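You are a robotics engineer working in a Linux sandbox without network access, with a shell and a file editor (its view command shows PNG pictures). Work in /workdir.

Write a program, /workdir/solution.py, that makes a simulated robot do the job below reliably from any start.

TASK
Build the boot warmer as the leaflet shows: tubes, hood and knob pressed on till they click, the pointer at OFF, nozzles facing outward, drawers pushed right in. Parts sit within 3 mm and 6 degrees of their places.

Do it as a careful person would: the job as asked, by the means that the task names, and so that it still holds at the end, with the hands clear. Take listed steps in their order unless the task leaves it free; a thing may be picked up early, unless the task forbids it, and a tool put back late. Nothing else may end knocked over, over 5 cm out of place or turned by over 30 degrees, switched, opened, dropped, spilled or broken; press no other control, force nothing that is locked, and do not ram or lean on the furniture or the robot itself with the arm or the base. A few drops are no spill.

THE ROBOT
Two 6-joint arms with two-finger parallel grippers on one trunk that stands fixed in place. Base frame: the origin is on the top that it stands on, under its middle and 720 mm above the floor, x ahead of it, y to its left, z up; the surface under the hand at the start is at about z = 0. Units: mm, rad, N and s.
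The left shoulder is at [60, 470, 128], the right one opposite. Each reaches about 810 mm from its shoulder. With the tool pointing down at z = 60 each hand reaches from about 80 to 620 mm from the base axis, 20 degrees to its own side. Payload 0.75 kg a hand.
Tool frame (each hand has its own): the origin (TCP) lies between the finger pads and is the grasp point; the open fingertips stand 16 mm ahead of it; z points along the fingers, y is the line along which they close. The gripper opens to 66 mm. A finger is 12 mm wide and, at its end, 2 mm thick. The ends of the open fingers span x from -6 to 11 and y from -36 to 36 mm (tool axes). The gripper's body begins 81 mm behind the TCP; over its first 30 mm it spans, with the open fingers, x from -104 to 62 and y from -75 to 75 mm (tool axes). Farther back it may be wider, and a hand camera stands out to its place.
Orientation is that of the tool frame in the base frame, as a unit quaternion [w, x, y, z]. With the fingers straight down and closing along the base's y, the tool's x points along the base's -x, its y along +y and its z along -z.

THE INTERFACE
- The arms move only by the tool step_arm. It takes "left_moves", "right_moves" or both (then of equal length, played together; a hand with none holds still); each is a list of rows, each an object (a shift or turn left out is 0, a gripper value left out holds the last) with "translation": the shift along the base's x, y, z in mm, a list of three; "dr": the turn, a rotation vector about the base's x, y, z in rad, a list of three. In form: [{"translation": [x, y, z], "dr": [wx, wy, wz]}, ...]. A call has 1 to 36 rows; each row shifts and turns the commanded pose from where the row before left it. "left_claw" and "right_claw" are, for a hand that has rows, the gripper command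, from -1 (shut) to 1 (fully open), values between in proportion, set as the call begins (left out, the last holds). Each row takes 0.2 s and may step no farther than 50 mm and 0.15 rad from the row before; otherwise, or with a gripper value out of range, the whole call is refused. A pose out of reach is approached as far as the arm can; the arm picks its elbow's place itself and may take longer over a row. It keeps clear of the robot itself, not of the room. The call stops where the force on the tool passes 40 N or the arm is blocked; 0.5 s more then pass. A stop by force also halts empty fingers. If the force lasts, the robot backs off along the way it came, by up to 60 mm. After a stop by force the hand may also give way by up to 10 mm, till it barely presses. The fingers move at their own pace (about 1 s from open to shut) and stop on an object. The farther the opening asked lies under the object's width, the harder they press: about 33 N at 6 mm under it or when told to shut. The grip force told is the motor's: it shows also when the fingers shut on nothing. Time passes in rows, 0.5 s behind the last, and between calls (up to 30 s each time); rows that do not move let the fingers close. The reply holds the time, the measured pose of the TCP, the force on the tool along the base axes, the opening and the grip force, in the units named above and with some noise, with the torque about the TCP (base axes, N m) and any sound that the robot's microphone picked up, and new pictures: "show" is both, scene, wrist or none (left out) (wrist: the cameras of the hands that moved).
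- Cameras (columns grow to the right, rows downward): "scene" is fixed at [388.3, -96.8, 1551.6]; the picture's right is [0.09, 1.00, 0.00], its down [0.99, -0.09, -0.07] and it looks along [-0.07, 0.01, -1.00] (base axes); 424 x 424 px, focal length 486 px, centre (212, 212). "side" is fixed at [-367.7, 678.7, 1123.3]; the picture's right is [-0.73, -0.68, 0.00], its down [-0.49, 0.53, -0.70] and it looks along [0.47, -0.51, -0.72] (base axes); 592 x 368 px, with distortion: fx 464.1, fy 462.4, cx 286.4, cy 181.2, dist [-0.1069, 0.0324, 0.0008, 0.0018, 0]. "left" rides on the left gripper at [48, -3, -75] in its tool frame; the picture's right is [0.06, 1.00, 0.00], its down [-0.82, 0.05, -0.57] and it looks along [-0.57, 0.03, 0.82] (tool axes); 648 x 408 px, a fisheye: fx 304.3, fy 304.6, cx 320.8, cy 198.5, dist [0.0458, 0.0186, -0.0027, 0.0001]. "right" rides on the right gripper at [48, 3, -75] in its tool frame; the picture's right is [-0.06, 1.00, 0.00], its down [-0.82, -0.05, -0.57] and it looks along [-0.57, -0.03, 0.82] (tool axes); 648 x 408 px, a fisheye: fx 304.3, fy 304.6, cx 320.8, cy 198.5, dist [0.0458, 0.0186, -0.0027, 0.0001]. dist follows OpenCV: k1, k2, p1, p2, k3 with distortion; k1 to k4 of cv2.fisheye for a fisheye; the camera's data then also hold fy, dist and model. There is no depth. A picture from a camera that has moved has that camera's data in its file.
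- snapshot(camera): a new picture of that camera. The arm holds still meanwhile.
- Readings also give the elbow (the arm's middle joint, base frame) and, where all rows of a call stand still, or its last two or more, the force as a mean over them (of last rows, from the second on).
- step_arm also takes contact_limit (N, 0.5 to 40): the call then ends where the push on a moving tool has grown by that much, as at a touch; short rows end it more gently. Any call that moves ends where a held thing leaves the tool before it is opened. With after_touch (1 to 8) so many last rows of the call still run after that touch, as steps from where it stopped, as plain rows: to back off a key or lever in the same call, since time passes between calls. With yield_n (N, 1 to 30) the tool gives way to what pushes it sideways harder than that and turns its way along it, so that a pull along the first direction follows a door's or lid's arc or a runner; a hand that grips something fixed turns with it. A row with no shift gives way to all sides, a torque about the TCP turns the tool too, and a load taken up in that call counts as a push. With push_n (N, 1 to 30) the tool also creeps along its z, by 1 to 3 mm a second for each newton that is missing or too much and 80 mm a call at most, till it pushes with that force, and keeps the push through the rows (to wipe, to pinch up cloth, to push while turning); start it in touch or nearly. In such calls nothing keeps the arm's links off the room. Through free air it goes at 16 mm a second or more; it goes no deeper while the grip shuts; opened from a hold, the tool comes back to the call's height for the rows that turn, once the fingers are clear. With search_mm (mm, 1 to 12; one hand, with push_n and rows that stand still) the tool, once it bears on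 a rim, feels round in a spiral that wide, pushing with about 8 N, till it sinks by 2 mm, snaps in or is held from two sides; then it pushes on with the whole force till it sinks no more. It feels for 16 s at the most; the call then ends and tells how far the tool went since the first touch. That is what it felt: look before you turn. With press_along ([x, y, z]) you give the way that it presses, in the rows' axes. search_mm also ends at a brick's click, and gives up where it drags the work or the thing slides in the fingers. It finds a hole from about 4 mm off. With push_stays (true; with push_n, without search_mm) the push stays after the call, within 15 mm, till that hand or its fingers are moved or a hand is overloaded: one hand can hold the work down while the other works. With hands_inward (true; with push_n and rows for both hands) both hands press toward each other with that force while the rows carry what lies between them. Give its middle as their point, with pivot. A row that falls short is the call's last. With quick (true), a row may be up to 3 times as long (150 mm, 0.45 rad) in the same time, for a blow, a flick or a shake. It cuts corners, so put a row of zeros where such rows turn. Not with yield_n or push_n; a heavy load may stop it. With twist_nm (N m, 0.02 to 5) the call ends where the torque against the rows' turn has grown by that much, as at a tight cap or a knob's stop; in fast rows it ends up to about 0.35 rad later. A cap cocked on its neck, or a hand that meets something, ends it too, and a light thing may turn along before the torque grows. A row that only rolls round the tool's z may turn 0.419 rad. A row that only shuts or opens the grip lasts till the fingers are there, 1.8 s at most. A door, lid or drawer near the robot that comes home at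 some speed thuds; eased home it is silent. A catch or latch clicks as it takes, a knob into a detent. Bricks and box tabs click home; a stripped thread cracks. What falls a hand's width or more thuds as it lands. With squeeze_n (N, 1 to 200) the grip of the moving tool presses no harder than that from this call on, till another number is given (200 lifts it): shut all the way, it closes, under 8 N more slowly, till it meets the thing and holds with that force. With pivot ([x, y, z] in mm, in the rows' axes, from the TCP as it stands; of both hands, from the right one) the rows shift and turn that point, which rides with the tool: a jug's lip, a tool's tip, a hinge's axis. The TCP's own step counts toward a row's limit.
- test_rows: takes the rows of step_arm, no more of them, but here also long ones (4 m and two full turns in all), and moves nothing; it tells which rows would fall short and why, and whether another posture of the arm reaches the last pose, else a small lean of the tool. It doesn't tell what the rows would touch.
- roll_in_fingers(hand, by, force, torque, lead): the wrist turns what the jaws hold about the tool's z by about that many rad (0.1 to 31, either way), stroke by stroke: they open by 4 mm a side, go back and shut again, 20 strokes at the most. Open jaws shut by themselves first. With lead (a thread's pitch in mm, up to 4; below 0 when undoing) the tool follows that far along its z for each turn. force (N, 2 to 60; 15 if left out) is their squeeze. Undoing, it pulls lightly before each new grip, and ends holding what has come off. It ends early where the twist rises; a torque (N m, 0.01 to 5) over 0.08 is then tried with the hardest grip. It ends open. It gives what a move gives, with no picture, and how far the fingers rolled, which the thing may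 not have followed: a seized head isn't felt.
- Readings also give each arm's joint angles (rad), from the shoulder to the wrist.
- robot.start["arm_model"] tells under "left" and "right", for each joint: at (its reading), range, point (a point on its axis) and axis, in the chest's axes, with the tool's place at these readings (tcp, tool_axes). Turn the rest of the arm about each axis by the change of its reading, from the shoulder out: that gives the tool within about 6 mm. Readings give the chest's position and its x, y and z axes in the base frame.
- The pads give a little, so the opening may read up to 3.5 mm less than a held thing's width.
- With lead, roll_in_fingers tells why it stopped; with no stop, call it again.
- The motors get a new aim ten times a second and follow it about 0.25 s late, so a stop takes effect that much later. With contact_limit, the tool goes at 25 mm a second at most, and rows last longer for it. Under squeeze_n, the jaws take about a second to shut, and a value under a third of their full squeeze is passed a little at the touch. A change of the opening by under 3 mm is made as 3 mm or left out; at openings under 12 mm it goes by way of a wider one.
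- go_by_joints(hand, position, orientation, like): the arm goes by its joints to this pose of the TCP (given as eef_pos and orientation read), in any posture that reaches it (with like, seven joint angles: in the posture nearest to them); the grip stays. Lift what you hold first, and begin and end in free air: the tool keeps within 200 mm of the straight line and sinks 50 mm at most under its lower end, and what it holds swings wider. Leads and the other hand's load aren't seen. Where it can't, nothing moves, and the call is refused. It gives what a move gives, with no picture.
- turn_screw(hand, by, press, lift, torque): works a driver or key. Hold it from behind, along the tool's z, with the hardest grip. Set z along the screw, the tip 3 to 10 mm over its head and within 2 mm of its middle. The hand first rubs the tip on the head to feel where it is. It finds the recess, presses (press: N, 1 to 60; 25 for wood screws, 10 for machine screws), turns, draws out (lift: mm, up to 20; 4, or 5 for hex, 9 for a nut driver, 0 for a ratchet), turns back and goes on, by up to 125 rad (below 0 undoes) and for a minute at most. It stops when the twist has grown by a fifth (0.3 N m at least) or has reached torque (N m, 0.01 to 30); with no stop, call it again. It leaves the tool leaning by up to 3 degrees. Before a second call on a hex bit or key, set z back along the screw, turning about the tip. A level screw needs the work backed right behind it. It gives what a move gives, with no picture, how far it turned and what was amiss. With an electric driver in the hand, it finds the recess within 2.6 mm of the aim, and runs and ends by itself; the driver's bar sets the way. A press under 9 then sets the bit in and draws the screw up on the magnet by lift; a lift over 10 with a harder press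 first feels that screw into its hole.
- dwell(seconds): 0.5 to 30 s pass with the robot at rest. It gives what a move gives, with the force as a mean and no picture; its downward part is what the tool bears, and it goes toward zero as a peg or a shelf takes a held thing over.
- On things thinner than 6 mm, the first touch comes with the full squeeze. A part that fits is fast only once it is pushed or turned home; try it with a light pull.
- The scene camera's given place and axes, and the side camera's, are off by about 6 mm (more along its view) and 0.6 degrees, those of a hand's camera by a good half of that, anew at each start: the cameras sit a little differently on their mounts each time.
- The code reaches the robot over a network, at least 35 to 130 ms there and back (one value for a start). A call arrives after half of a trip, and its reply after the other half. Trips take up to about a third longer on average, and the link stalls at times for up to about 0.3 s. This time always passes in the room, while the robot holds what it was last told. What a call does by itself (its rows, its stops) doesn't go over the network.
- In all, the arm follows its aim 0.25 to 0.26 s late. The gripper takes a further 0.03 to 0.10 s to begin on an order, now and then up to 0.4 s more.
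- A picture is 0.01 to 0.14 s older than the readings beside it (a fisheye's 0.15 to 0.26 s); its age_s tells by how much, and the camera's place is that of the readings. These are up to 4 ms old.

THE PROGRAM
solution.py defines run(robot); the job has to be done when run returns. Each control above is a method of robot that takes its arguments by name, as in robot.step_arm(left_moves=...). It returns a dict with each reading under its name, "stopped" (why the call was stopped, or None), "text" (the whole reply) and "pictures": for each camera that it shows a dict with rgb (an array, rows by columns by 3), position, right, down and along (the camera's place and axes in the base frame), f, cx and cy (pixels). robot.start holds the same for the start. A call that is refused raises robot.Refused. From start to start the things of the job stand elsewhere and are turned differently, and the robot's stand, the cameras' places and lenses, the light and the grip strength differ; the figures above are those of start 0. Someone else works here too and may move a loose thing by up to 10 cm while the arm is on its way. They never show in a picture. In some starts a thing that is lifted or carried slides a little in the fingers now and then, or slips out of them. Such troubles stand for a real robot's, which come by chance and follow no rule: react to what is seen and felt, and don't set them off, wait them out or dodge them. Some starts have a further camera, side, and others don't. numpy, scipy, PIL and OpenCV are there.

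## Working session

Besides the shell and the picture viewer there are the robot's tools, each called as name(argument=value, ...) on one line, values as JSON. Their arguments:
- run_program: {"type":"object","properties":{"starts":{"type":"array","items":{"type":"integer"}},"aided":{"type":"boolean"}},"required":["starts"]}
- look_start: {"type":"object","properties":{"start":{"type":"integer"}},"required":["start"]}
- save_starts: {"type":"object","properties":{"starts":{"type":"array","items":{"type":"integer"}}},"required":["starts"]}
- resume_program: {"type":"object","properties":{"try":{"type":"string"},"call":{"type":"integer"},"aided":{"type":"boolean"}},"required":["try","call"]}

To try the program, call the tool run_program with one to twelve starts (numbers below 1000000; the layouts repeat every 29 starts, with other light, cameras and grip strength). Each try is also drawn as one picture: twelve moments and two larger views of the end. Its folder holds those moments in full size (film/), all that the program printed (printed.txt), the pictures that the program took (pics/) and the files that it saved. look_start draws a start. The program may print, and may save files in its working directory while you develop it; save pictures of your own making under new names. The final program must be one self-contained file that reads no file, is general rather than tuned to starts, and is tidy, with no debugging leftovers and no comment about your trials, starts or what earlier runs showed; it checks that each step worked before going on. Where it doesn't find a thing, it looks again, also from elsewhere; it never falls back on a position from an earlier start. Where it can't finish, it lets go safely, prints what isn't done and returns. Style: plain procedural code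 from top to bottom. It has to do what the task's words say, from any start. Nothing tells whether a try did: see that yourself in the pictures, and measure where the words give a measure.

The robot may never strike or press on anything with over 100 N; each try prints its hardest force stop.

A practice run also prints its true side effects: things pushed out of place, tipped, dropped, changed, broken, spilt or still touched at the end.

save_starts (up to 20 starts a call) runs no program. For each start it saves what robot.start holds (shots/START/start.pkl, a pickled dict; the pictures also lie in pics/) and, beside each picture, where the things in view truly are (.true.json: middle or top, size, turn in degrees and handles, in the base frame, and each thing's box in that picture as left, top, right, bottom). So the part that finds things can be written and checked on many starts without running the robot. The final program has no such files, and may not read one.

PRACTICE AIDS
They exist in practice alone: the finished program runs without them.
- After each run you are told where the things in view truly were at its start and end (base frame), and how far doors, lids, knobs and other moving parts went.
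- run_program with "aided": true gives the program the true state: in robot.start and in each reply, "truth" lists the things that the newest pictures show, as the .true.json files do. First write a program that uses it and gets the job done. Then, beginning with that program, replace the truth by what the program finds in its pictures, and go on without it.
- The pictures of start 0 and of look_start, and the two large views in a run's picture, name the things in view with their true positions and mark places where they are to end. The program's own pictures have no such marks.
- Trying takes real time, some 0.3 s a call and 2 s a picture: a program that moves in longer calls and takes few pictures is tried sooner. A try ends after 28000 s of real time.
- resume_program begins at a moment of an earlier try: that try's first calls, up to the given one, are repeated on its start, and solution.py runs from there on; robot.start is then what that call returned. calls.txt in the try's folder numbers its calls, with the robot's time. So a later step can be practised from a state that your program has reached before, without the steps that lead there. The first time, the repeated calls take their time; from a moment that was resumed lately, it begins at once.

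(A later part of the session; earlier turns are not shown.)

```bash
cd /workdir && cat src/70_plan.py src/35_hand.py src/40_things.py
```

```text
# ---------------------------------------------------------------- planning

LIFT, HOVER, CLEARING = 45 * Z, 22, 3.5


def berth(T, out, leaving=False, seat=None, holder=False):
    """A pose that a part leaves or reaches by the shift out: where it lies, a seat on the base, a holder or a flat place."""
    return Record(T=T, out=out, way=out + HOVER * unit(out) * (not leaving), leaving=leaving, seat=seat, holder=holder)


def in_the_way(part, place, cloud):
    """The loose parts that lie on a part as it leaves a berth, or too near its way as it arrives."""
    points = apply(place.T, part.kind.few) + np.multiply.outer([0, 0.15, 0.3, 0.5, 0.75, 1], place.way)[:, None]
    distances, numbers = nearest(cloud, points, 7)
    if place.leaving:
        numbers *= ((points - cloud.tree.data[numbers]) * cloud.normals[numbers]).sum(-1) < -0.8 * np.maximum(distances, 3.5)
    owners = cloud.owners[numbers[numbers > 0]]
    return {other for other in set(owners) if not other.seat and (owners == other).sum() > 3 * place.leaving}


def stance(work, arm, part, place, cloud, pinned, wanted):
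    """The ways of an arm to hold a part at a berth; their costs are too low until check_stance has seen them."""
    tools, blockers = place.T @ part.kind.alike[:, None] @ part.kind.grips, in_the_way(part, place, cloud)
    able = (tools[..., 2, 2] < 0.2) & wanted
    corners = apply(tools[able], BODY_CORNERS).astype(np.float32)
    clear = np.minimum(support_gap(work, corners), room_gap(work, corners)).min(1, initial=99) > 8
    able[able] = clear
    some, qs, plain = tools[able], np.zeros((5, *able.shape, 6)), np.full(able.shape, np.inf)
    reached = solve(arm, np.array([some, some @ pose(-30 * Z), some @ pose(-60 * Z), pose(place.way / 2) @ some, pose(place.way) @ some]))
    cost = strain(reached).max(0) + 0.3 * (1 + some[:, 2, 2]) + CLEARING * len(blockers)
    cost[np.abs(reached - reached[0]).max((0, 2)) > 0.8] = np.inf
    if not blockers.isdisjoint(pinned):
        cost += 3 * CLEARING if place.leaving else np.inf
    for hand, middle, tool in work.failures:
        if hand == arm.hand and norm(middle - apply(place.T, part.kind.middle)) < 25:
            cost += 2.5 * ramp(norm((some - tool)[:, :3, :3].reshape(-1, 9)), 1.0, 0.3)
    qs[:, able], plain[able] = reached, cost
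    cost = plain.copy()
    cost[able] += CLEARING * nearest(cloud, corners[clear], 5)[1].any(1) * (not blockers)
    return Record(arm=arm, place=place, tools=tools, qs=qs, plain=plain, cost=cost, blockers=blockers - set(pinned), checked={})


def check_stance(work, spot, turn, grip, width, cloud, pinned):
    """Finds how tight one way of holding is, which parts stand in its way, and the fingers' best opening for it."""
    def tightness(qs, opening):
        fixed, loose, owners = gaps(work, spot.arm, qs, opening, cloud)
        cost, blockers = 1.8 * ramp(fixed.min(), 7, -1) ** 3 if fixed.min() > 0 else np.inf, set(spot.blockers)
        cost += 2 * ramp(leaflet_gap(apply(spot.tools[turn, grip], hand_points(opening))).min(), 3, -14)
        for other in set(owners[loose < 9]) - blockers:
            room = np.where(owners == other, loose, 100)
            price = 1.5 * ramp(room.min(), 9, 1) ** 3 + 0.2 * (room < 2).sum(1).max()
            if room[:, len(FINGER_POINTS):].min() < 0 or (other.seat and room.min() < 1.3) or price > 8:
                price = np.inf
            if price > CLEARING and not other.seat and other not in pinned:
                price = CLEARING
                blockers.add(other)
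            cost += price
        return Record(cost=cost, blockers=blockers, opening=opening)

    qs = spot.qs[:, turn, grip]
    found = carrying = tightness(qs[[0, 3, 4]], width)
    if carrying.cost < np.inf:
        found = tightness(qs[:3], min(width + 22, 66))
        for more, price in ((14, 0.3), (9, 0.9)):
            if found.cost > price and width + more < 65:
                narrow = tightness(qs[:3], width + more)
                narrow.cost += price
                found = min(found, narrow, key=lambda found: found.cost)
        found.blockers |= carrying.blockers
    spot.cost[turn, grip] = spot.plain[turn, grip] + max(carrying.cost, found.cost)
    spot.checked[turn, grip] = found


def cheapest(work, options, clouds, pinned, limit):
    """The first leg of the cheapest option under the limit; an option is a price, a part and a pair of stances for each leg."""
    def best_grip(part, leg):
        total = part.kind.costs + leg[0].cost.min(0) + leg[1].cost.min(0)
        return total.argmin(), total.min()

    bounds = np.zeros(len(options))
    while options and bounds.min() < limit:
        chosen = bounds.argmin()
        price, part, legs = options[chosen]
        picks = [best_grip(part, leg) for leg in legs]
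        total = price + sum(cost for _, cost in picks)
        if total > bounds[chosen]:
            bounds[chosen] = total
            continue
        ways = [(spot, spot.cost[:, grip].argmin(), grip) for leg, (grip, _) in zip(legs, picks) for spot in leg]
        unchecked = [way for way in ways if way[1:] not in way[0].checked]
        if not unchecked:
            start, end = (Record(place=spot.place, turn=part.kind.alike[turn], tool=spot.tools[turn, grip], **vars(spot.checked[turn, grip]))
                          for spot, turn, grip in ways[:2])
            return Record(cost=total, part=part, arm=ways[0][0].arm, grip=ways[0][2], start=start, end=end)
        spot, turn, grip = unchecked[0]
        check_stance(work, spot, turn, grip, part.kind.widths[grip], clouds[part], pinned)
    return None


def holder_berths(work, kind):
    """Poses in which a part can stand in a free holder; a nozzle can also stand in a built tube."""
    places = np.vstack([TUBE_HOLDERS, NOZZLE_HOLDERS]) if kind is NOZZLE else TUBE_HOLDERS if kind in TUBES else []
    mouths = [work.board @ pose([*at, HOLDER_TOP]) for at in places]
    if kind is NOZZLE and all(seat.part for seat in work.seats if seat.kind in TUBES):
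        mouths += [work.base @ seat.T for seat in work.seats if seat.kind is NOZZLE]
    return [berth(mouth @ turn, SPIGOT * Z, holder=True) for mouth in mouths for turn in (SPINS[::2] if kind is NOZZLE else SPINS[:1])
            if all(norm(part.T[:3, 3] - mouth[:3, 3]) > 8 for part in work.parts)]


def flat_berths(work, part, cloud, keep_free):
    """Poses in which a part can rest, turned any way, at a few roomy places on the board or the table."""
    reach = np.ptp(part.kind.hull, axis=0).max() / 2 + 3
    spots = grid(np.arange(-260, 101, 12), np.arange(-520, 521, 12), [25.0])
    fixture = apply(work.board, FIXTURE_POINTS[FIXTURE_POINTS[:, 2] > 15])
    room = cKDTree(np.vstack([fixture, cloud.tree.data[::5], keep_free])[:, :2]).query(spots[:, :2])[0]
    room = np.minimum(room, room_gap(work, spots) - 20) - reach
    over_edge = (np.abs(apply(invert(work.board), spots)[:, :2]) - [145, 420]).max(1)
    found = []
    for arm in work.arms.values():
        score = np.minimum(room, 45) - 0.15 * np.abs(norm(spots[:, :2] - arm.stand[:2, 3]) - 350) - 0.03 * norm(spots - part.T[:3, 3])
        score[(room < 6) | (np.abs(over_edge) < reach)] = -np.inf
        for _ in range(2):
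            best = score.argmax()
            if score[best] > -np.inf:
                at = pose([*spots[best, :2], BOARD_TOP * (over_edge[best] < 0)])
                found += [berth(at @ turn @ resting(part.kind, up), 0.1 * Z) for up in part.kind.stands for turn in SPINS[::2]]
            score[norm(spots - spots[best]) < 120] = -np.inf
    return found


def seat_berth(work, seat):
    return berth(work.base @ seat.T, work.base[:3, :3] @ seat.out, seat=seat)


def regrip(work, seat):
    """The leg that grips a part where it sits on its seat, to set it right."""
    part, goal, cloud = seat.part, seat_berth(work, seat), part_cloud(work, [seat.part])
    places = [berth(T, 0.1 * Z, leaving=True) for T in (part.T, goal.T)]
    options = [(0, part, [[stance(work, arm, part, place, cloud, work.parts, True) for place in places]]) for arm in work.arms.values()]
    leg = cheapest(work, options, {part: cloud}, work.parts, 30)
    if not leg:
        raise NoWay("there is no way to grip it on its seat")
    leg.end.place, leg.end.turn = goal, max(part.kind.alike, key=lambda turn: np.trace(invert(goal.T @ turn)[:3, :3] @ (part.T @ leg.start.turn)[:3, :3]))
    return leg


def way_out(work, arm):
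    """The end of a leg that takes the held part, as it lies in the fingers, to a holder or a flat place; or None."""
    part, cloud = arm.held, part_cloud(work, [arm.held])
    held = Record(kind=Record(**{**vars(part.kind), "grips": invert(part.in_hand)[None], "widths": [part.width], "costs": np.zeros(1)}))
    places = holder_berths(work, part.kind) + flat_berths(work, part, cloud, np.zeros((1, 3)))
    spots = [stance(work, arm, held, place, cloud, work.parts, True) for place in places if norm(place.T[:2, 3] - arm.stand[:2, 3]) < 720]
    leg = cheapest(work, [(1 - spot.place.T[2, 2], held, [(spot, spot)]) for spot in spots], {held: cloud}, work.parts, 30)
    return leg and leg.end


def choose(work, parts, seats, pinned=(), needed=()):
    """The next leg on the cheapest way of one of the parts to one of the seats.

    If other parts stand in that way, it is the leg that clears one of them away; pinned parts have to stay.
    A part that is being cleared away goes to a holder or a flat place, away from the needed points.
    """
    def stances(part, places, partners=None):
        made = []
        for arm in work.arms.values():
            wanted = np.any([spot.cost.min(0) < np.inf for spot in partners if spot.arm is arm], 0) if partners else True
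            made += [stance(work, arm, part, place, clouds[part], pinned, wanted) for place in places
                     if np.any(wanted) and norm(place.T[:2, 3] - arm.stand[:2, 3]) < 720]
        return [spot for spot in made if spot.cost.min() < np.inf]

    def legs(starts, ends):
        return [(a, b) for a in starts for b in ends if a.arm is b.arm]

    lanes = [apply(work.base @ pose(share * seat.out) @ seat.T, DRAWER.few) for seat in work.seats for share in (0.5, 1.3, 2)
             if seat.kind is DRAWER and not seat.part and parts[0].kind is not DRAWER]
    keep_free = cKDTree(np.vstack([np.zeros(3), *needed, *lanes]))
    clouds = {part: part_cloud(work, [part]) for part in parts}
    starts = {part: stances(part, [berth(part.T, LIFT, leaving=True)]) for part in parts}
    goals = [seat_berth(work, seat) for seat in seats]
    ends = {part: stances(part, [goal for goal in goals if goal.seat.kind is part.kind]) for part in parts}
    options = [(leg[1].place.seat.price, part, [leg]) for part in parts for leg in legs(starts[part], ends[part]) if not needed]
    best = cheapest(work, options, clouds, pinned, 30)
    for price, flat in ((2.0, False), (4.0 if parts[0].kind in (NOZZLE, *TUBES) else 2.0, True)):
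        if best and best.cost < price + 1.2:
            break
        options = []
        for part in [part for part in parts if starts[part]]:
            for place in flat_berths(work, part, clouds[part], keep_free.data) if flat else holder_berths(work, part.kind):
                if keep_free.query(apply(place.T, part.kind.few))[0].min() > 12:
                    stops = stances(part, [place], starts[part] + ends[part])
                    for first in legs(starts[part], stops):
                        options.append((price + 9 + work.dice.random() - place.T[2, 2], part, [first]))
                        options += [(price + last[1].place.seat.price, part, [first, last]) for last in legs(stops, ends[part])]
        best = cheapest(work, options, clouds, pinned, best.cost if best else 30) or best
    if not best:
        raise NoWay(f"there is no way to move the {parts[0].kind.name}")
    blockers = best.start.blockers | best.end.blockers
    if not blockers:
        return best
    hand = np.vstack([hand_points(60)[::8], BODY_POINTS[::3], apply(invert(best.part.kind.grips[best.grip]), best.part.kind.few)])
    swept = [apply(pose(share * end.place.way) @ end.tool, hand) for end in (best.start, best.end) for share in (0, 1)]
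    highest = max(blockers, key=lambda other: apply(other.T, other.kind.middle)[2])
    try:
        return choose(work, [highest], [seat for seat in work.seats if not seat.part], [*pinned, best.part], [*needed, *swept])
    except NoWay:
        return choose(work, parts, seats, [*pinned, highest], needed)


# ---------------------------------------------------------------- the hand

def finger_shape(side, sections):
    """A shut finger, from sections that give z, the span along x and the span along y."""
    return shape(loft([rectangle((x1 - x0) / 2, (y1 - y0) / 2, z, ((x0 + x1) / 2, side * (y0 + y1) / 2))
                       for z, x0, x1, y0, y1 in sections], "dark"))


def body_shape():
    """The hand behind its fingers: rail, camera, camera block and wrist."""
    boxes = [([-12, -75, -100], [38, 75, -74]), ([38, -12, -96], [63, 12, -71]), ([-112, -22, -131], [-68, 22, -89]),
             ([-68, -20, -130], [-12, 20, -100]), ([-42, -25, -130], [22, 25, -100])]
    return shape(*[block(low, high, "dark") for low, high in boxes])


def finger_points(side):
    near, far = scatter(FINGERS[side], 3)[0], scatter(FINGERS[side], 8)[0]
    return np.vstack([near[near[:, 2] > -14], far[far[:, 2] <= -14]])


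FINGER = [(-76, -15, 32, 7, 25.6), (-54, -26, 33, 6.2, 25.6), (-47, -24, 31.5, 5.8, 25.6), (-38, -20.5, 21, 5.2, 24.5),
          (-26.2, -16.2, 16.75, 4.06, 20.66), (15.05, -1.25, 8.75, -0.1, 1.6)]
PINCH = np.array([3.0, 0, 6])
FINGERS = {side: finger_shape(side, FINGER) for side in (1, -1)}
BODY_POINTS, BODY_CORNERS = scatter(body_shape(), 11)[0], np.unique(body_shape().quads.reshape(-1, 3), axis=0)
FINGER_POINTS = np.vstack([finger_points(1), finger_points(-1)])
FOREARM_POINTS, WRIST_POINTS = np.outer(np.arange(0, 301, 30), Z), np.outer([0, 25, 50], Z)


def hand_points(opening):
    return FINGER_POINTS + np.outer(np.where(np.arange(len(FINGER_POINTS)) < len(FINGER_POINTS) / 2, 0.5, -0.5) * opening, Y)


# ---------------------------------------------------------------- the things

BOARD_TOP, BASE_TOP, WELL_TOP, HOLDER_TOP, SPIGOT = 9.0, 79.0, 83.0, 27.0, 16.0
SOCKETS = grid([43, -43], [95, -95])
SLOTS = [3.0, 41.0]
SPINDLE = np.array([-46.0, 0])
HOOD_ENTERED = 2.8
NOZZLE_HOLDERS = grid([78], [215, 295, -215, -295])
TUBE_HOLDERS = grid([105, 30], [385, -385])
SPINS = about(2, np.arange(24) * 15 * DEG)


def board_skins():
    skins = [block([-145, -420, 0], [145, 420, BOARD_TOP], "wood")]
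    for places, outer, inner in ((NOZZLE_HOLDERS, 18.1, 13.15), (TUBE_HOLDERS, 18.8, 13.9)):
        profile = [(outer, BOARD_TOP), (outer, HOLDER_TOP), (inner, HOLDER_TOP), (inner, BOARD_TOP + 0.5)]
        skins += [lathe(profile, "wood", at, 16) for at in places]
    return skins


def base_skins():
    return [loft([rectangle(80, 130, z, corner=15) for z in (BOARD_TOP, BASE_TOP - 0.4)], "dark"),
            lathe([(3, BASE_TOP), (3, 89)], "dark", SPINDLE, 8), block([-14, -25.5, BASE_TOP], [58, 25.5, WELL_TOP], "dark"),
            *[patch([circle(radius, BASE_TOP, at) for radius in (19.5, 14)], ["dark", "ring", "black"]) for at in SOCKETS]]


def tube_shape(length):
    profile = [(11.55, -SPIGOT), (13.15, -13.5), (13.15, 0), (18.8, 0), (18.8, 5), (15.5, 5), (15.5, length),
               (13.05, length), (13.05, length - 30)]
    return shape(lathe(profile, ["dark"] * 8 + ["black"] * 2))


def bend(t):
    """The pose and the radii of a section through a nozzle's bend, from t = 0 at the collar to t = 1 at the outlet."""
    knots = np.array([[0, 0, 13.4], [0, 0, 35.05], [20.4, 0, 43.5], [45.35, 0, 48.05]])
    radii = np.array([[15.77, 15.77, 0], [14.51, 13.85, 0], [14.84, 14.41, 0], [11.54, 11.95, 0]])
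    blend = np.array([(1 - t) ** 3, 3 * t * (1 - t) ** 2, 3 * t * t * (1 - t), t ** 3])
    heading = np.array([(1 - t) ** 2, 2 * t * (1 - t), t * t]) @ np.diff(knots, axis=0)
    return frame(blend @ knots, heading, Y), blend @ radii


def nozzle_shape():
    """A spigot and a collar along z, and a bend that opens toward x."""
    rings = [circle(*step) for step in [(10.8, -15.85), (12.65, -13), (12.65, 0), (16.35, 0), (16.35, 13.4)]]
    rings += [apply(T, circle(1, 0) * radii) for T, radii in map(bend, np.linspace(0, 1, 11))]
    rings.append(0.85 * rings[-1] + 0.15 * apply(bend(1)[0], 3 * Z))
    return shape(loft(rings, ["orange"] * len(rings) + ["black"]))


def drawer_shape():
    """A tray with its front plate and handle toward x."""
    tray = [rectangle(34.7 - wall, 28.7 - wall, z, (-13.35, 0)) for wall, z in [(0, 0.75), (0, 17.8), (3.2, 17.8), (3.2, 4.3)]]
    return shape(loft(tray, "blue"), block([21.35, -32.6, 0.1], [25.05, 32.6, 25.2], "blue"),
                 block([24.6, -6.65, 1.45], [48.7, 6.65, 24.9], "blue"))


def hood_shape():
    shell = [rectangle(28.6 - wall, 38.9 - wall, z) for wall, z in [(2.5, 28), (2.5, 0), (0, 0), (0, 31.1)]]
    vents = [patch([rectangle(19.8, 1.97, 31.15, (0, 7.87 * (k - 3.5)))], ["grey", "black"]) for k in range(8)]
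    return shape(loft(shell, "grey"), *vents)


def knob_shape():
    """A fluted grip; the pointer lies along x."""
    flutes = circle(1, 0, n=32) * np.tile([[14.42], [14.8]], (16, 1))
    return shape(loft([flutes, flutes + 14 * Z, 0.91 * flutes + 18 * Z], "red"),
                 patch([rectangle(6.72, 1.42, 18.2, (6.72, 0))], ["red", "white"]))


def cartridge_shape():
    faces = [frame([0, 10.05 * side, 23.75], side * Y, Z) for side in (1, -1)]
    return shape(loft([rectangle(21, 8, 0), rectangle(23, 10, 2), rectangle(23, 10, 44)], "white"),
                 *[patch([rectangle(18.5, 14.3, 0)], ["white", "black"], face) for face in faces])


def grips(point, across, width, leans, cost=0.0, turns=SPINS[:1], depth=9):
    """Tool poses that pinch a point of a part this far behind the fingertips, from above it or leaning by so many degrees."""
    found = []
    for turn in turns:
        for lean in leans:
            for side in (1, -1):
                T = turn @ frame(point, rot(across * lean * DEG) @ -Z, side * across) @ pose([-3, 0, depth - 15])
                x, _, z = invert(T)[:3, 3] - [48, 0, -75]
                out_of_sight = ramp(np.arctan2(x, z), -0.12, 0.05)
                found.append(Record(T=T, width=width, cost=cost + (angle(T[:3, 2], -Z) / (90 * DEG)) ** 2 + 2 * out_of_sight))
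    return found


def make_kind(name, model, paint, alike, stands, lies, holds, slips=()):
    """Describes a kind of part.

    alike lists the turns that leave it the same, and slips the moves that leave it nearly so. stands are the directions
    that point up when it is put down safely, lies those that can point up otherwise, and holds the ways to grip it.
    """
    points, faces = scatter(model, 3)
    corners, tree = model.quads.reshape(-1, 3), cKDTree(scatter(model, 1.5)[0])
    holds = [hold for hold in holds if all(
        tree.query(apply(hold.T, group), distance_upper_bound=room)[0].min() > room
        for group, room in ((hand_points(hold.width + 5.5), 1.6), (BODY_POINTS, 12)))]
    return Record(name=name, model=model, paint=paint, alike=alike, slips=slips, stands=unit(np.array(stands)),
                  rests=unit(np.array([*stands, *lies])), points=points, normals=model.normals[faces], few=scatter(model, 7)[0],
                  hull=corners[ConvexHull(corners).vertices], middle=(corners.min(0) + corners.max(0)) / 2,
                  grips=np.array([hold.T for hold in holds]), widths=np.array([hold.width for hold in holds]),
                  costs=np.array([hold.cost for hold in holds]))


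def tube_kind(name, length):
    holds = [hold for z in np.arange(length - 12, 25, -13)
             for hold in grips(z * Z, Y, 31, [0, 15, 30, 45, 55, 65, 75, 90], z / 200)]
    holds += [hold for z in np.arange(length - 15, 25, -20) for hold in grips(z * Z, Y, 31, [65, 78, 90], z / 200 + 0.8, depth=4.5)]
    return make_kind(name, tube_shape(length), "dark", SPINS, [X + 3.3 / length * Z], [Z], holds)


def nozzle_grips():
    holds = grips(np.array([2.0, 0, 24]), Y, 29.5, [-30, -15, 0, 15, 30])
    for depth, extra in ((9, 0), (4.5, 0.8)):
        holds += grips(10.5 * Z, Y, 32.7, [30, 45, 60, 75, 90, 105], 0.3 + extra, SPINS, depth)
        for t, cost in ((0.2, 0.2), (0.45, 0.4), (0.7, 0.9)):
            T, radii = bend(t)
            holds += grips(np.zeros(3), Y, radii.sum(), [30, 45, 60, 75, 90, 110, 130], cost + extra, T @ SPINS[::2], depth)
    return holds


def seat(kind, place, yaw, out, price=0.0):
    """A part's place on the base, which it leaves by the shift out; of two seats, the one with the lower price comes first."""
    return Record(kind=kind, T=pose(place, yaw * DEG * Z), out=out, price=price, clicks=kind in (HOOD, KNOB, *TUBES),
                  part=None, misfit=0, mended=0)


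def leaflet_steps():
    """The seats that each step of the leaflet fills."""
    return [[seat(DRAWER, [0, 108.65 * side, 17.2], 90 * side, 69.5 * side * Y) for side in (1, -1)],
            [seat(CARTRIDGE, [x, 0, 59], 90, 24 * Z) for x in SLOTS],
            [seat(HOOD, [22, 0, BASE_TOP], 90, 24 * Z)],
            [seat(KNOB, [*SPINDLE, 79.5], 90, 10 * Z)],
            [seat(LONG_TUBE, [*at, BASE_TOP], 0, SPIGOT * Z) for at in SOCKETS[:2]],
            [seat(SHORT_TUBE, [*at, BASE_TOP], 0, SPIGOT * Z) for at in SOCKETS[2:]],
            [seat(NOZZLE, [x, y, BASE_TOP + (140 if x > 0 else 80)], 90 * np.sign(y), SPIGOT * Z, 0.4 * (x > 0)) for x, y in SOCKETS]]


BOARD, BASE, FIXTURE = shape(*board_skins()), shape(*base_skins()), shape(*board_skins(), *base_skins())
FIXTURE_POINTS = scatter(FIXTURE, 12)[0]
EVERY_WAY = np.arange(-165, 181, 15)
LONG_TUBE, SHORT_TUBE = TUBES = tube_kind("long tube", 140), tube_kind("short tube", 80)
NOZZLE = make_kind("nozzle", nozzle_shape(), "orange", SPINS[:1], [[x, y * side, z] for x, y, z in ((-0.1, 1, 0), (0.6, 0.68, -0.41)) for side in (1, -1)],
                   [Z, 0.5 * Z - 0.87 * X],
                   nozzle_grips(), [pose(48 * X, turn * Y) @ pose(-48 * X) for turn in (0.15, -0.15)])
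DRAWER = make_kind("drawer", drawer_shape(), "blue", SPINS[:1], [Z], [-Z], grips(np.array([38.0, 0, 14]), Y, 13.3, EVERY_WAY))
HOOD = make_kind("hood", hood_shape(), "grey", SPINS[::12], [Z, Y], [-Z, X],
                 [hold for y in (0, 14, -14) for hold in grips(np.array([0, y, 20.0]), X, 57.2, EVERY_WAY, abs(y) / 30)],
                 [pose(7.87 * Y), pose(-7.87 * Y)])
KNOB = make_kind("knob", knob_shape(), "red", SPINS[:1], [Z], [-Z, X],
                 grips(12.5 * Z, Y, 29.5, [0, 15, 30], 0, SPINS) + grips(12.5 * Z, Y, 29.5, [0, 15, 30, 45], 0.3, SPINS, 6))
CARTRIDGE = make_kind("cartridge", cartridge_shape(), "white", SPINS[::12], [Z, Y], [X, -Z],
                      grips(36 * Z, Y, 20, EVERY_WAY) + grips(36 * Z, X, 46, EVERY_WAY, 0.3)
                      + [hold for z in (37, 23, 10) for side in (1, -1)
                         for hold in grips([0, -4 * side, z], X, 46, side * EVERY_WAY[12:20], 0.4 + (37 - z) / 30)], [pose(z * Z, np.pi * Y) for z in (44, 47.5)])
KINDS = [(NOZZLE, 4), (DRAWER, 2), (KNOB, 1), (LONG_TUBE, 2), (SHORT_TUBE, 2), (HOOD, 1), (CARTRIDGE, 2)]
```

```bash
cd /workdir && cat src/65_find.py
```

```text
# ---------------------------------------------------------------- finding the parts

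CELL, CLEAR_FIT, PALE = 4.0, 0.53, ("white", "grey")


def uncovered(view, covers):
    """A mask of the pixels that neither the fingers nor these shapes cover."""
    mask = cv2.circle(np.zeros(view.colour.shape[:2], np.uint8), (int(view.lens["cx"]), int(view.lens["cy"])), 350, 1, -1)
    for model, T in [*view.covers, *covers]:
        quads = apply(invert(view.camera) @ T, model.quads)
        quads = quads[quads[..., 2].min(1) > 0]
        rims = np.linspace(quads, np.roll(quads, -1, 1), 4, endpoint=False, axis=2).reshape(-1, 16, 3)
        for rim in np.round(project(view.lens, rims)).astype(np.int32):
            cv2.fillConvexPoly(mask, rim, 0)
    return cv2.erode(mask, np.ones((7, 7)), borderValue=0)


def cue(paint, view):
    """Where a picture speaks for a part of this paint.

    Pale parts stand out from the table only by their edges; for them, the phase holds twice the heading of a level edge.
    """
    soft = cv2.GaussianBlur(view.colour, (0, 0), 0.8)
    match = paint_match(paint, soft)
    if paint not in PALE:
        return np.dstack([match, 0 * match])
    light = np.log(soft[..., 2] + 0.15)
    tangents = np.dstack([cv2.Sobel(light, -1, 0, 1), -cv2.Sobel(light, -1, 1, 0)])
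    strength = ramp(norm(tangents), 0.08, 0.45) * cv2.dilate(match, np.ones((5, 5)))
    at, field = strength > 0, np.zeros(strength.shape, np.complex64)
    pixels = np.argwhere(at)[:, ::-1]
    planes = np.cross(rays(view.lens, pixels), rays(view.lens, pixels + unit(tangents[at]))) @ view.camera[:3, :3].T
    field[at] = -strength[at] * np.exp(2j * np.arctan2(planes[:, 1], planes[:, 0]))
    return cv2.GaussianBlur(np.dstack([field.real, field.imag]), (0, 0), 1.5)


def gather_votes(paint, views, covers, low, high):
    """For each cell of a box, the mean cue of the views that see it."""
    axes = [np.arange(a, b, CELL, dtype=np.float32) for a, b in zip(low, high)]
    cells, total = grid(*axes), 0
    for view in views:
        lines = apply(invert(view.camera).astype(np.float32), cells)
        layers = (np.dstack([cue(paint, view), np.ones(view.colour.shape[:2])]) * uncovered(view, covers)[..., None]).astype(np.float32)
        total = total + sample(layers, project(view.lens, lines)) * ramp(norm(lines), 650, 300)[:, None]
    return ((total[:, 0] + 1j * total[:, 1]) / (total[:, 2] + 0.5)).astype(np.complex64).reshape([len(axis) for axis in axes])


def turn_between(kind, a, b):
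    """The least angle between two poses of a part, given the turns that leave it the same."""
    traces = np.einsum("ij,kij->k", a[:3, :3], (b @ kind.alike)[:, :3, :3])
    return np.arccos(np.clip((traces.max() - 1) / 2, -1, 1))


def resting(kind, up):
    """The pose of a part that rests on the plane z = 0 with this direction up, and its middle over the origin."""
    T = invert(frame(np.zeros(3), up, Y if abs(up[1]) < 0.9 else X))
    T[:3, 3] = -np.r_[apply(T, kind.middle)[:2], apply(T, kind.hull)[:, 2].min()]
    return T


def stencil(kind, T):
    """Points and weights that sum up the votes for a part at T: its top's edges, or its inside against its surroundings."""
    def some(values):
        return values[np.random.default_rng(0).permutation(len(values))[:60]]

    if kind.paint in PALE:
        ends = apply(T, kind.model.ends[kind.model.sharp | kind.model.printed])
        ends = ends[(ends[..., 2].min(1) > ends[..., 2].max() - 3) & (norm(ends[:, 1] - ends[:, 0]) > 10)]
        marks = some(np.array([[*point, np.arctan2(*(b - a)[1::-1])] for a, b in ends for point in np.linspace(a, b, int(norm(b - a) / 2))]))
        return marks[:, :3], np.exp(-2j * marks[:, 3]) / len(marks)
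    points, normals = apply(T, kind.points), kind.normals @ T[:3, :3].T
    within, around = some((points - 3 * normals)[normals[:, 2] > -0.3]), (points + 7 * normals)[np.abs(normals[:, 2]) < 0.8]
    around = some(around[(cKDTree(points).query(around)[0] > 6) & (around[:, 2] > 0.4 * points[:, 2].max())])
    return np.vstack([within, around]), np.r_[np.full(len(within), 1 / len(within)), np.full(len(around), -0.8 / len(around))]


def could_lie(work, kind, T, slack):
    """Whether a part at T rests on something and stays out of all else, if T may be off by slack."""
    points = apply(T, kind.points)
    support, others = support_gap(work, points), nearest(part_cloud(work), points, 15)[0]
    fixed = np.minimum(support, np.minimum(room_gap(work, points) + 8, BENCH_END - points[:, 1]))
    return (fixed < -slack).mean() < 0.06 and (others < 2.5).mean() < 0.15 and min(support.min(), others.min()) < slack


def guesses(work, kind, votes, low, count):
    """Resting poses of a part that match the votes, in up to count groups of one place each, the best first."""
    places = grid(*[low[k] + CELL * np.arange(votes.shape[k]) for k in (0, 1)], [low[2] + 20.0])
    free = (room_gap(work, places) > -8) & (support_gap(work, places + 15 * Z) > 0)
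    most = np.abs(votes[..., 3:]).max(2)
    promise = (cv2.GaussianBlur(most, (0, 0), 3) - 0.7 * cv2.GaussianBlur(most, (0, 0), 10)).ravel() * free
    likely = np.argsort(-promise)[:3500 if kind.paint in (*PALE, "dark") else 1000]
    places = (places[likely, None] + np.outer([-20, -16, -12, -8, 0, 8], Z)).reshape(-1, 3)
    padded, found = np.pad(votes, 30), []
    strides = np.array(padded.strides) // padded.itemsize
    cells = (np.round((places - low) / CELL).astype(int) + 30) @ strides
    for up in kind.rests:
        rest = resting(kind, up)
        points, weights = stencil(kind, rest)
        for yaw in np.arange(0, 360, 10) * DEG:
            turned = about(2, yaw) @ rest
            if (yaw and turn_between(kind, rest, turned) < 0.15) or (yaw > 3.1 and len(kind.alike) == 2 and abs(up[2]) == 1):
                continue
            offsets = np.round(apply(about(2, yaw), points) / CELL).astype(int) @ strides
            phase = np.exp(-2j * yaw) if kind.paint in PALE else 1
            scores = ((weights * phase).astype(np.complex64) @ padded.take(cells + offsets[:, None])).real
            scores *= 1 - 0.008 * np.maximum(places[:, 2] - low[2] - 12, 0)
            for _ in range(6):
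                best = scores.argmax()
                found.append(Record(score=scores[best], at=places[best], T=pose(places[best]) @ turned))
                scores[norm(places[:, :2] - places[best, :2]) < 25] = 0
    groups = []
    for guess in sorted(found, key=lambda guess: -guess.score):
        near = next((group for group in groups if norm(group[0].at[:2] - guess.at[:2]) < 35), None)
        if not near:
            if len(groups) < count and guess.score > (0.1 if kind.paint in PALE else 0.25) and could_lie(work, kind, guess.T, 9):
                groups.append([guess])
        elif len(near) < (2 if kind in TUBES else 5) and guess.score > 0.7 * near[0].score:
            if all(turn_between(kind, guess.T, other.T) > 0.7 for other in near):
                if kind not in TUBES or abs(guess.T[:3, 2] @ near[0].T[:3, 2]) < 0.8:
                    near.append(guess)
    return groups


def covers_near(work, place, but=None):
    """The base and the parts that may hide something at this place."""
    return [(BASE, work.base)] + [(part.kind.model, part.T) for part in work.parts
                                  if part is not but and norm(part.T[:2, 3] - place[:2]) < 200]


def aim_pointer(T, views):
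    """Turns a knob's pose so that its pointer lies on the white mark, or faces down if there is none to be seen."""
    T = T if T[2, 2] > 0 else T @ pose(17.9 * Z, np.pi * X)
    turns = T @ about(2, np.arange(120) * 3 * DEG)
    points, whiteness = apply(turns, grid(np.arange(3, 13), [-0.7, 0.7], [17.9])), 0
    for view in views:
        colours = sample(view.colour, project(view.lens, apply(invert(view.camera), points)))
        whiteness = whiteness + (colours[..., 1] / (colours[..., 0] + 0.1)).mean(1) * paint_match("red", colours).mean()
    return turns[whiteness.argmax()] if whiteness.max() > 1.15 * np.median(whiteness) else T @ pose(17.9 * Z, np.pi * X)


def slide_tube(kind, T, views, covers, reach, flips=(0,)):
    """Slides a tube along its axis, maybe also end for end, to where its flange and its ends meet edges."""
    shifts, tries = np.outer(np.arange(-reach, reach + 1, 1.5), Z), []
    masks = [uncovered(view, covers) for view in views]
    for flip in flips:
        start, scores = T @ pose(kind.middle, flip * X) @ pose(-kind.middle), np.zeros(len(shifts))
        for view, mask in zip(views, masks):
            line = outline(kind.model, start, Record(**{**vars(view), "covers": []}), 4)
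            if len(line.points):
                pixels = project(view.lens, apply(invert(view.camera) @ start, line.points + shifts[:, None]))
                line = Record(**{key: np.concatenate([value] * len(shifts)) for key, value in vars(line).items()})
                line.pixels = pixels.reshape(-1, 2)
                offset, clear = find_edges(view, line, 1.5)
                scores += ((clear * np.exp(-0.4 * offset ** 2) - 0.3).reshape(len(shifts), -1) * sample(mask, pixels)).sum(1)
        tries.append((scores.max(), start @ pose(shifts[scores.argmax()])))
    return max(tries, key=lambda tried: tried[0])[1]


def likeliest(fits, margin):
    """The first of the fits, unless another gains more by this share of its edges' length."""
    return max(fits, key=lambda found: found.gain + margin * (fits[0].length + 200) * (found is fits[0]))


def fit_part(kind, T, views, covers, spread, reaches):
    """Fits a part to the views, also from the poses that are easily mistaken for the one found."""
    def from_pose(start):
        return fit(kind.model, start, views, spread, reaches, pose(apply(start, kind.middle)), covers)

    found = from_pose(T)
    found = likeliest([found, *[from_pose(found.T @ slip) for slip in kind.slips]], 0.03)
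    found.kind, found.views = kind, len(views)
    return found


def measure(work, kind, T, views, but=None, rough=True, most=6):
    """Fits a part that lies about at T to the views that show it best."""
    middle = apply(T, kind.middle)
    covers = covers_near(work, middle, but)
    shown = [len(outline(kind.model, T, view, 12, covers[:1]).points) for view in views]
    views = [views[k] for k in np.argsort(shown)[::-1][:most] if shown[k] > 0.2 * max(shown)]
    if rough:
        T = fit(kind.model, T, views, [0.15] * 3 + [6] * 3, (10, 7, 5, 3), pose(middle), covers, 6).T
    if kind in TUBES:
        T = slide_tube(kind, T, views, covers, *((36, (0, np.pi)) if rough else (9,)))
    if kind is KNOB and views:
        T = aim_pointer(T, views)
    if most < 6:
        return fit(kind.model, T, views, [0.05] * 3 + [2.5] * 3, (2.5, 1.5), pose(apply(T, kind.middle)), covers, 5)
    return fit_part(kind, T, views, covers, [0.05] * 3 + [2.5] * 3, (4, 2.5, 1.5))


def measure_again(work, part, views):
    """Fits a known part to new views, searching more widely if it fits poorly where it was."""
    found = measure(work, part.kind, part.T, views, part, rough=False)
    return found if found.met > 0.6 else likeliest([found, measure(work, part.kind, part.T, views, part)], 0.06)


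def level(T):
    return pose([*T[:2, 3], 0], rotvec(T[:3, :3]) * Z)


def fit_support(work, model, T, views, near, covers):
    """The pose of the base or the board as the views see it around a place; None if it is not there."""
    found = fit(model, T, views, [0.006] * 3 + [3] * 3, (12, 8, 5, 3, 2, 1.5), pose(near), covers)
    note("   support %.2f" % found.met, found.length, found.moved * [57, 57, 57, 1, 1, 1])  #D
    keep(views[-1], model, found.T)  #D
    return T if found.length < 300 else found.T if found.met > 0.3 else None


def sight_board(work, views, near):
    seen = fit_support(work, BOARD, work.board, views, near, covers_near(work, near))
    if seen is not None:
        work.board = level(seen)
    return seen


def sight_base(work, views, near, start=None):
    """Measures the base with the tubes that stand on it, and moves the built parts along in the record."""
    tubes = [part for part in work.parts if part.seat and part.kind in TUBES]
    model = shape(*BASE.skins, *[(apply(part.seat.T, rings), paints) for part in tubes for rings, paints in part.kind.model.skins])
    covers = [(part.kind.model, part.T) for part in work.parts if part not in tubes and norm(part.T[:2, 3] - near[:2]) < 260]
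    seen = fit_support(work, model, work.base if start is None else start, views, near, covers)
    if seen is not None:
        for part in [part for part in work.parts if part.seat]:
            part.T = level(seen) @ invert(work.base) @ part.T
        work.base = level(seen)
    return seen


def sight_fixtures(work, views):
    """Follows the base and the board if they have been moved."""
    before = work.base
    if sight_base(work, views, work.base[:3, 3] + BASE_TOP * Z) is None:
        starts = [match_landmarks(view, np.eye(4), [(0, 1), (0, 1), (0.6, 0.04)], [(130, 6.5), (130, 6.5), (0, 1)], False) for view in views]
        sight_base(work, views, work.base[:3, 3] + BASE_TOP * Z, max(starts, key=lambda start: start[1])[0])
    if sight_board(work, views, work.board[:3, 3]) is None:
        work.board = work.base @ invert(before) @ work.board
        sight_board(work, views, work.board[:3, 3])


def add_part(work, found):
    """Takes a fitted part into the record, if it is clear enough and has room there."""
    if found.met > 0.36 and found.views > 1 and could_lie(work, found.kind, found.T, 4):
        work.parts.append(Record(kind=found.kind, T=found.T, met=found.met, seat=None))


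def spot_parts(work, kinds, views, corners, floor=0):
    """Adds the parts of these kinds that the views show between two corners of the bench, and are not known yet."""
    low, high = np.column_stack([corners, [floor, floor + 30]])
    for paint in dict.fromkeys(kind.paint for kind in kinds):
        alike = [kind for kind in kinds if kind.paint == paint]
        covers = [(part.kind.model, part.T) for part in work.parts] + [(BASE, work.base)] * (paint == "dark")
        votes, fits = gather_votes(paint, views, covers, low, high + np.ptp(alike[0].hull, axis=0).max() * Z), []
        for kind in alike:
            for group in guesses(work, kind, votes, low, 4):
                best = max((measure(work, kind, guess.T, views, most=4) for guess in group), key=lambda found: found.met)
                if best.met > 0.28:
                    fits.append(measure(work, kind, best.T, views, rough=best.met < 0.55))
        for found in sorted(fits, key=lambda found: (0.3 - found.met) * len(found.kind.points)):
            note("   spot", found.kind.name, "%.2f" % found.met, apply(found.T, found.kind.middle))  #D
            add_part(work, found)


def lacking(work):
    """Forgets the least clear parts of kinds of which too many were found; returns the kinds of which too few were."""
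    for kind, count in KINDS:
        for part in sorted((part for part in work.parts if part.kind is kind), key=lambda part: (not part.seat, -part.met))[count:]:
            work.parts.remove(part)
    return [kind for kind, count in KINDS if sum(part.kind is kind for part in work.parts) < count]


def review(work, corners, count):
    """Looks anew between two corners of the bench: measures the parts there, forgets those that are gone and seeks the lacking."""
    arm = work.arms["left" if corners[:, 1].sum() > 0 else "right"]
    views, doubtful = list(tour(work, arm, bench_spots(work, *corners), count, (210, 320))), []
    if not views:
        return lacking(work)
    sight_fixtures(work, views)
    for part in [part for part in work.parts if not part.seat]:
        middle = apply(part.T, part.kind.middle)[:2]
        if (middle > corners[0]).all() and (middle < corners[1]).all():
            found = measure(work, part.kind, part.T, views, part)
            note("   again", part.kind.name, "%.2f" % found.met, found.length, apply(found.T, found.kind.middle) - apply(part.T, part.kind.middle))  #D
            part.T, part.met = found.T, found.met
            if found.met < CLEAR_FIT:
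                work.parts.remove(part)
                doubtful.append(found)
    spot_parts(work, lacking(work), views, corners + [[-40], [40]])
    if (corners[0] < [80, 130]).all() and (corners[1] > [-80, -130]).all():
        spot_parts(work, [kind for kind in lacking(work) if kind not in TUBES], views, [[-100, -150], [100, 150]], BASE_TOP - BOARD_TOP)
    for found in doubtful:
        add_part(work, found)
    return lacking(work)


def around(place, reach):
    return np.clip(place[:2] + [[-reach], [reach]], HALVES["right"][0], HALVES["left"][1])


def search_bench(work, kinds):
    """Reviews the halves of the bench in turn while parts of these kinds are lacking."""
    for corners in HALVES.values():
        if set(kinds) & set(lacking(work)):
            review(work, corners, 12)


def take_stock(work):
    """Calibrates the arms and finds the parts."""
    for arm in work.arms.values():
        spot_parts(work, [kind for kind, _ in KINDS], calibrate(work, arm), HALVES[arm.hand])
    work.unseen_height = -100
    lacking(work)
    for part in [part for part in work.parts if part.met < CLEAR_FIT]:
        review(work, around(apply(part.T, part.kind.middle), 90), 5)
    search_bench(work, lacking(work))
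```

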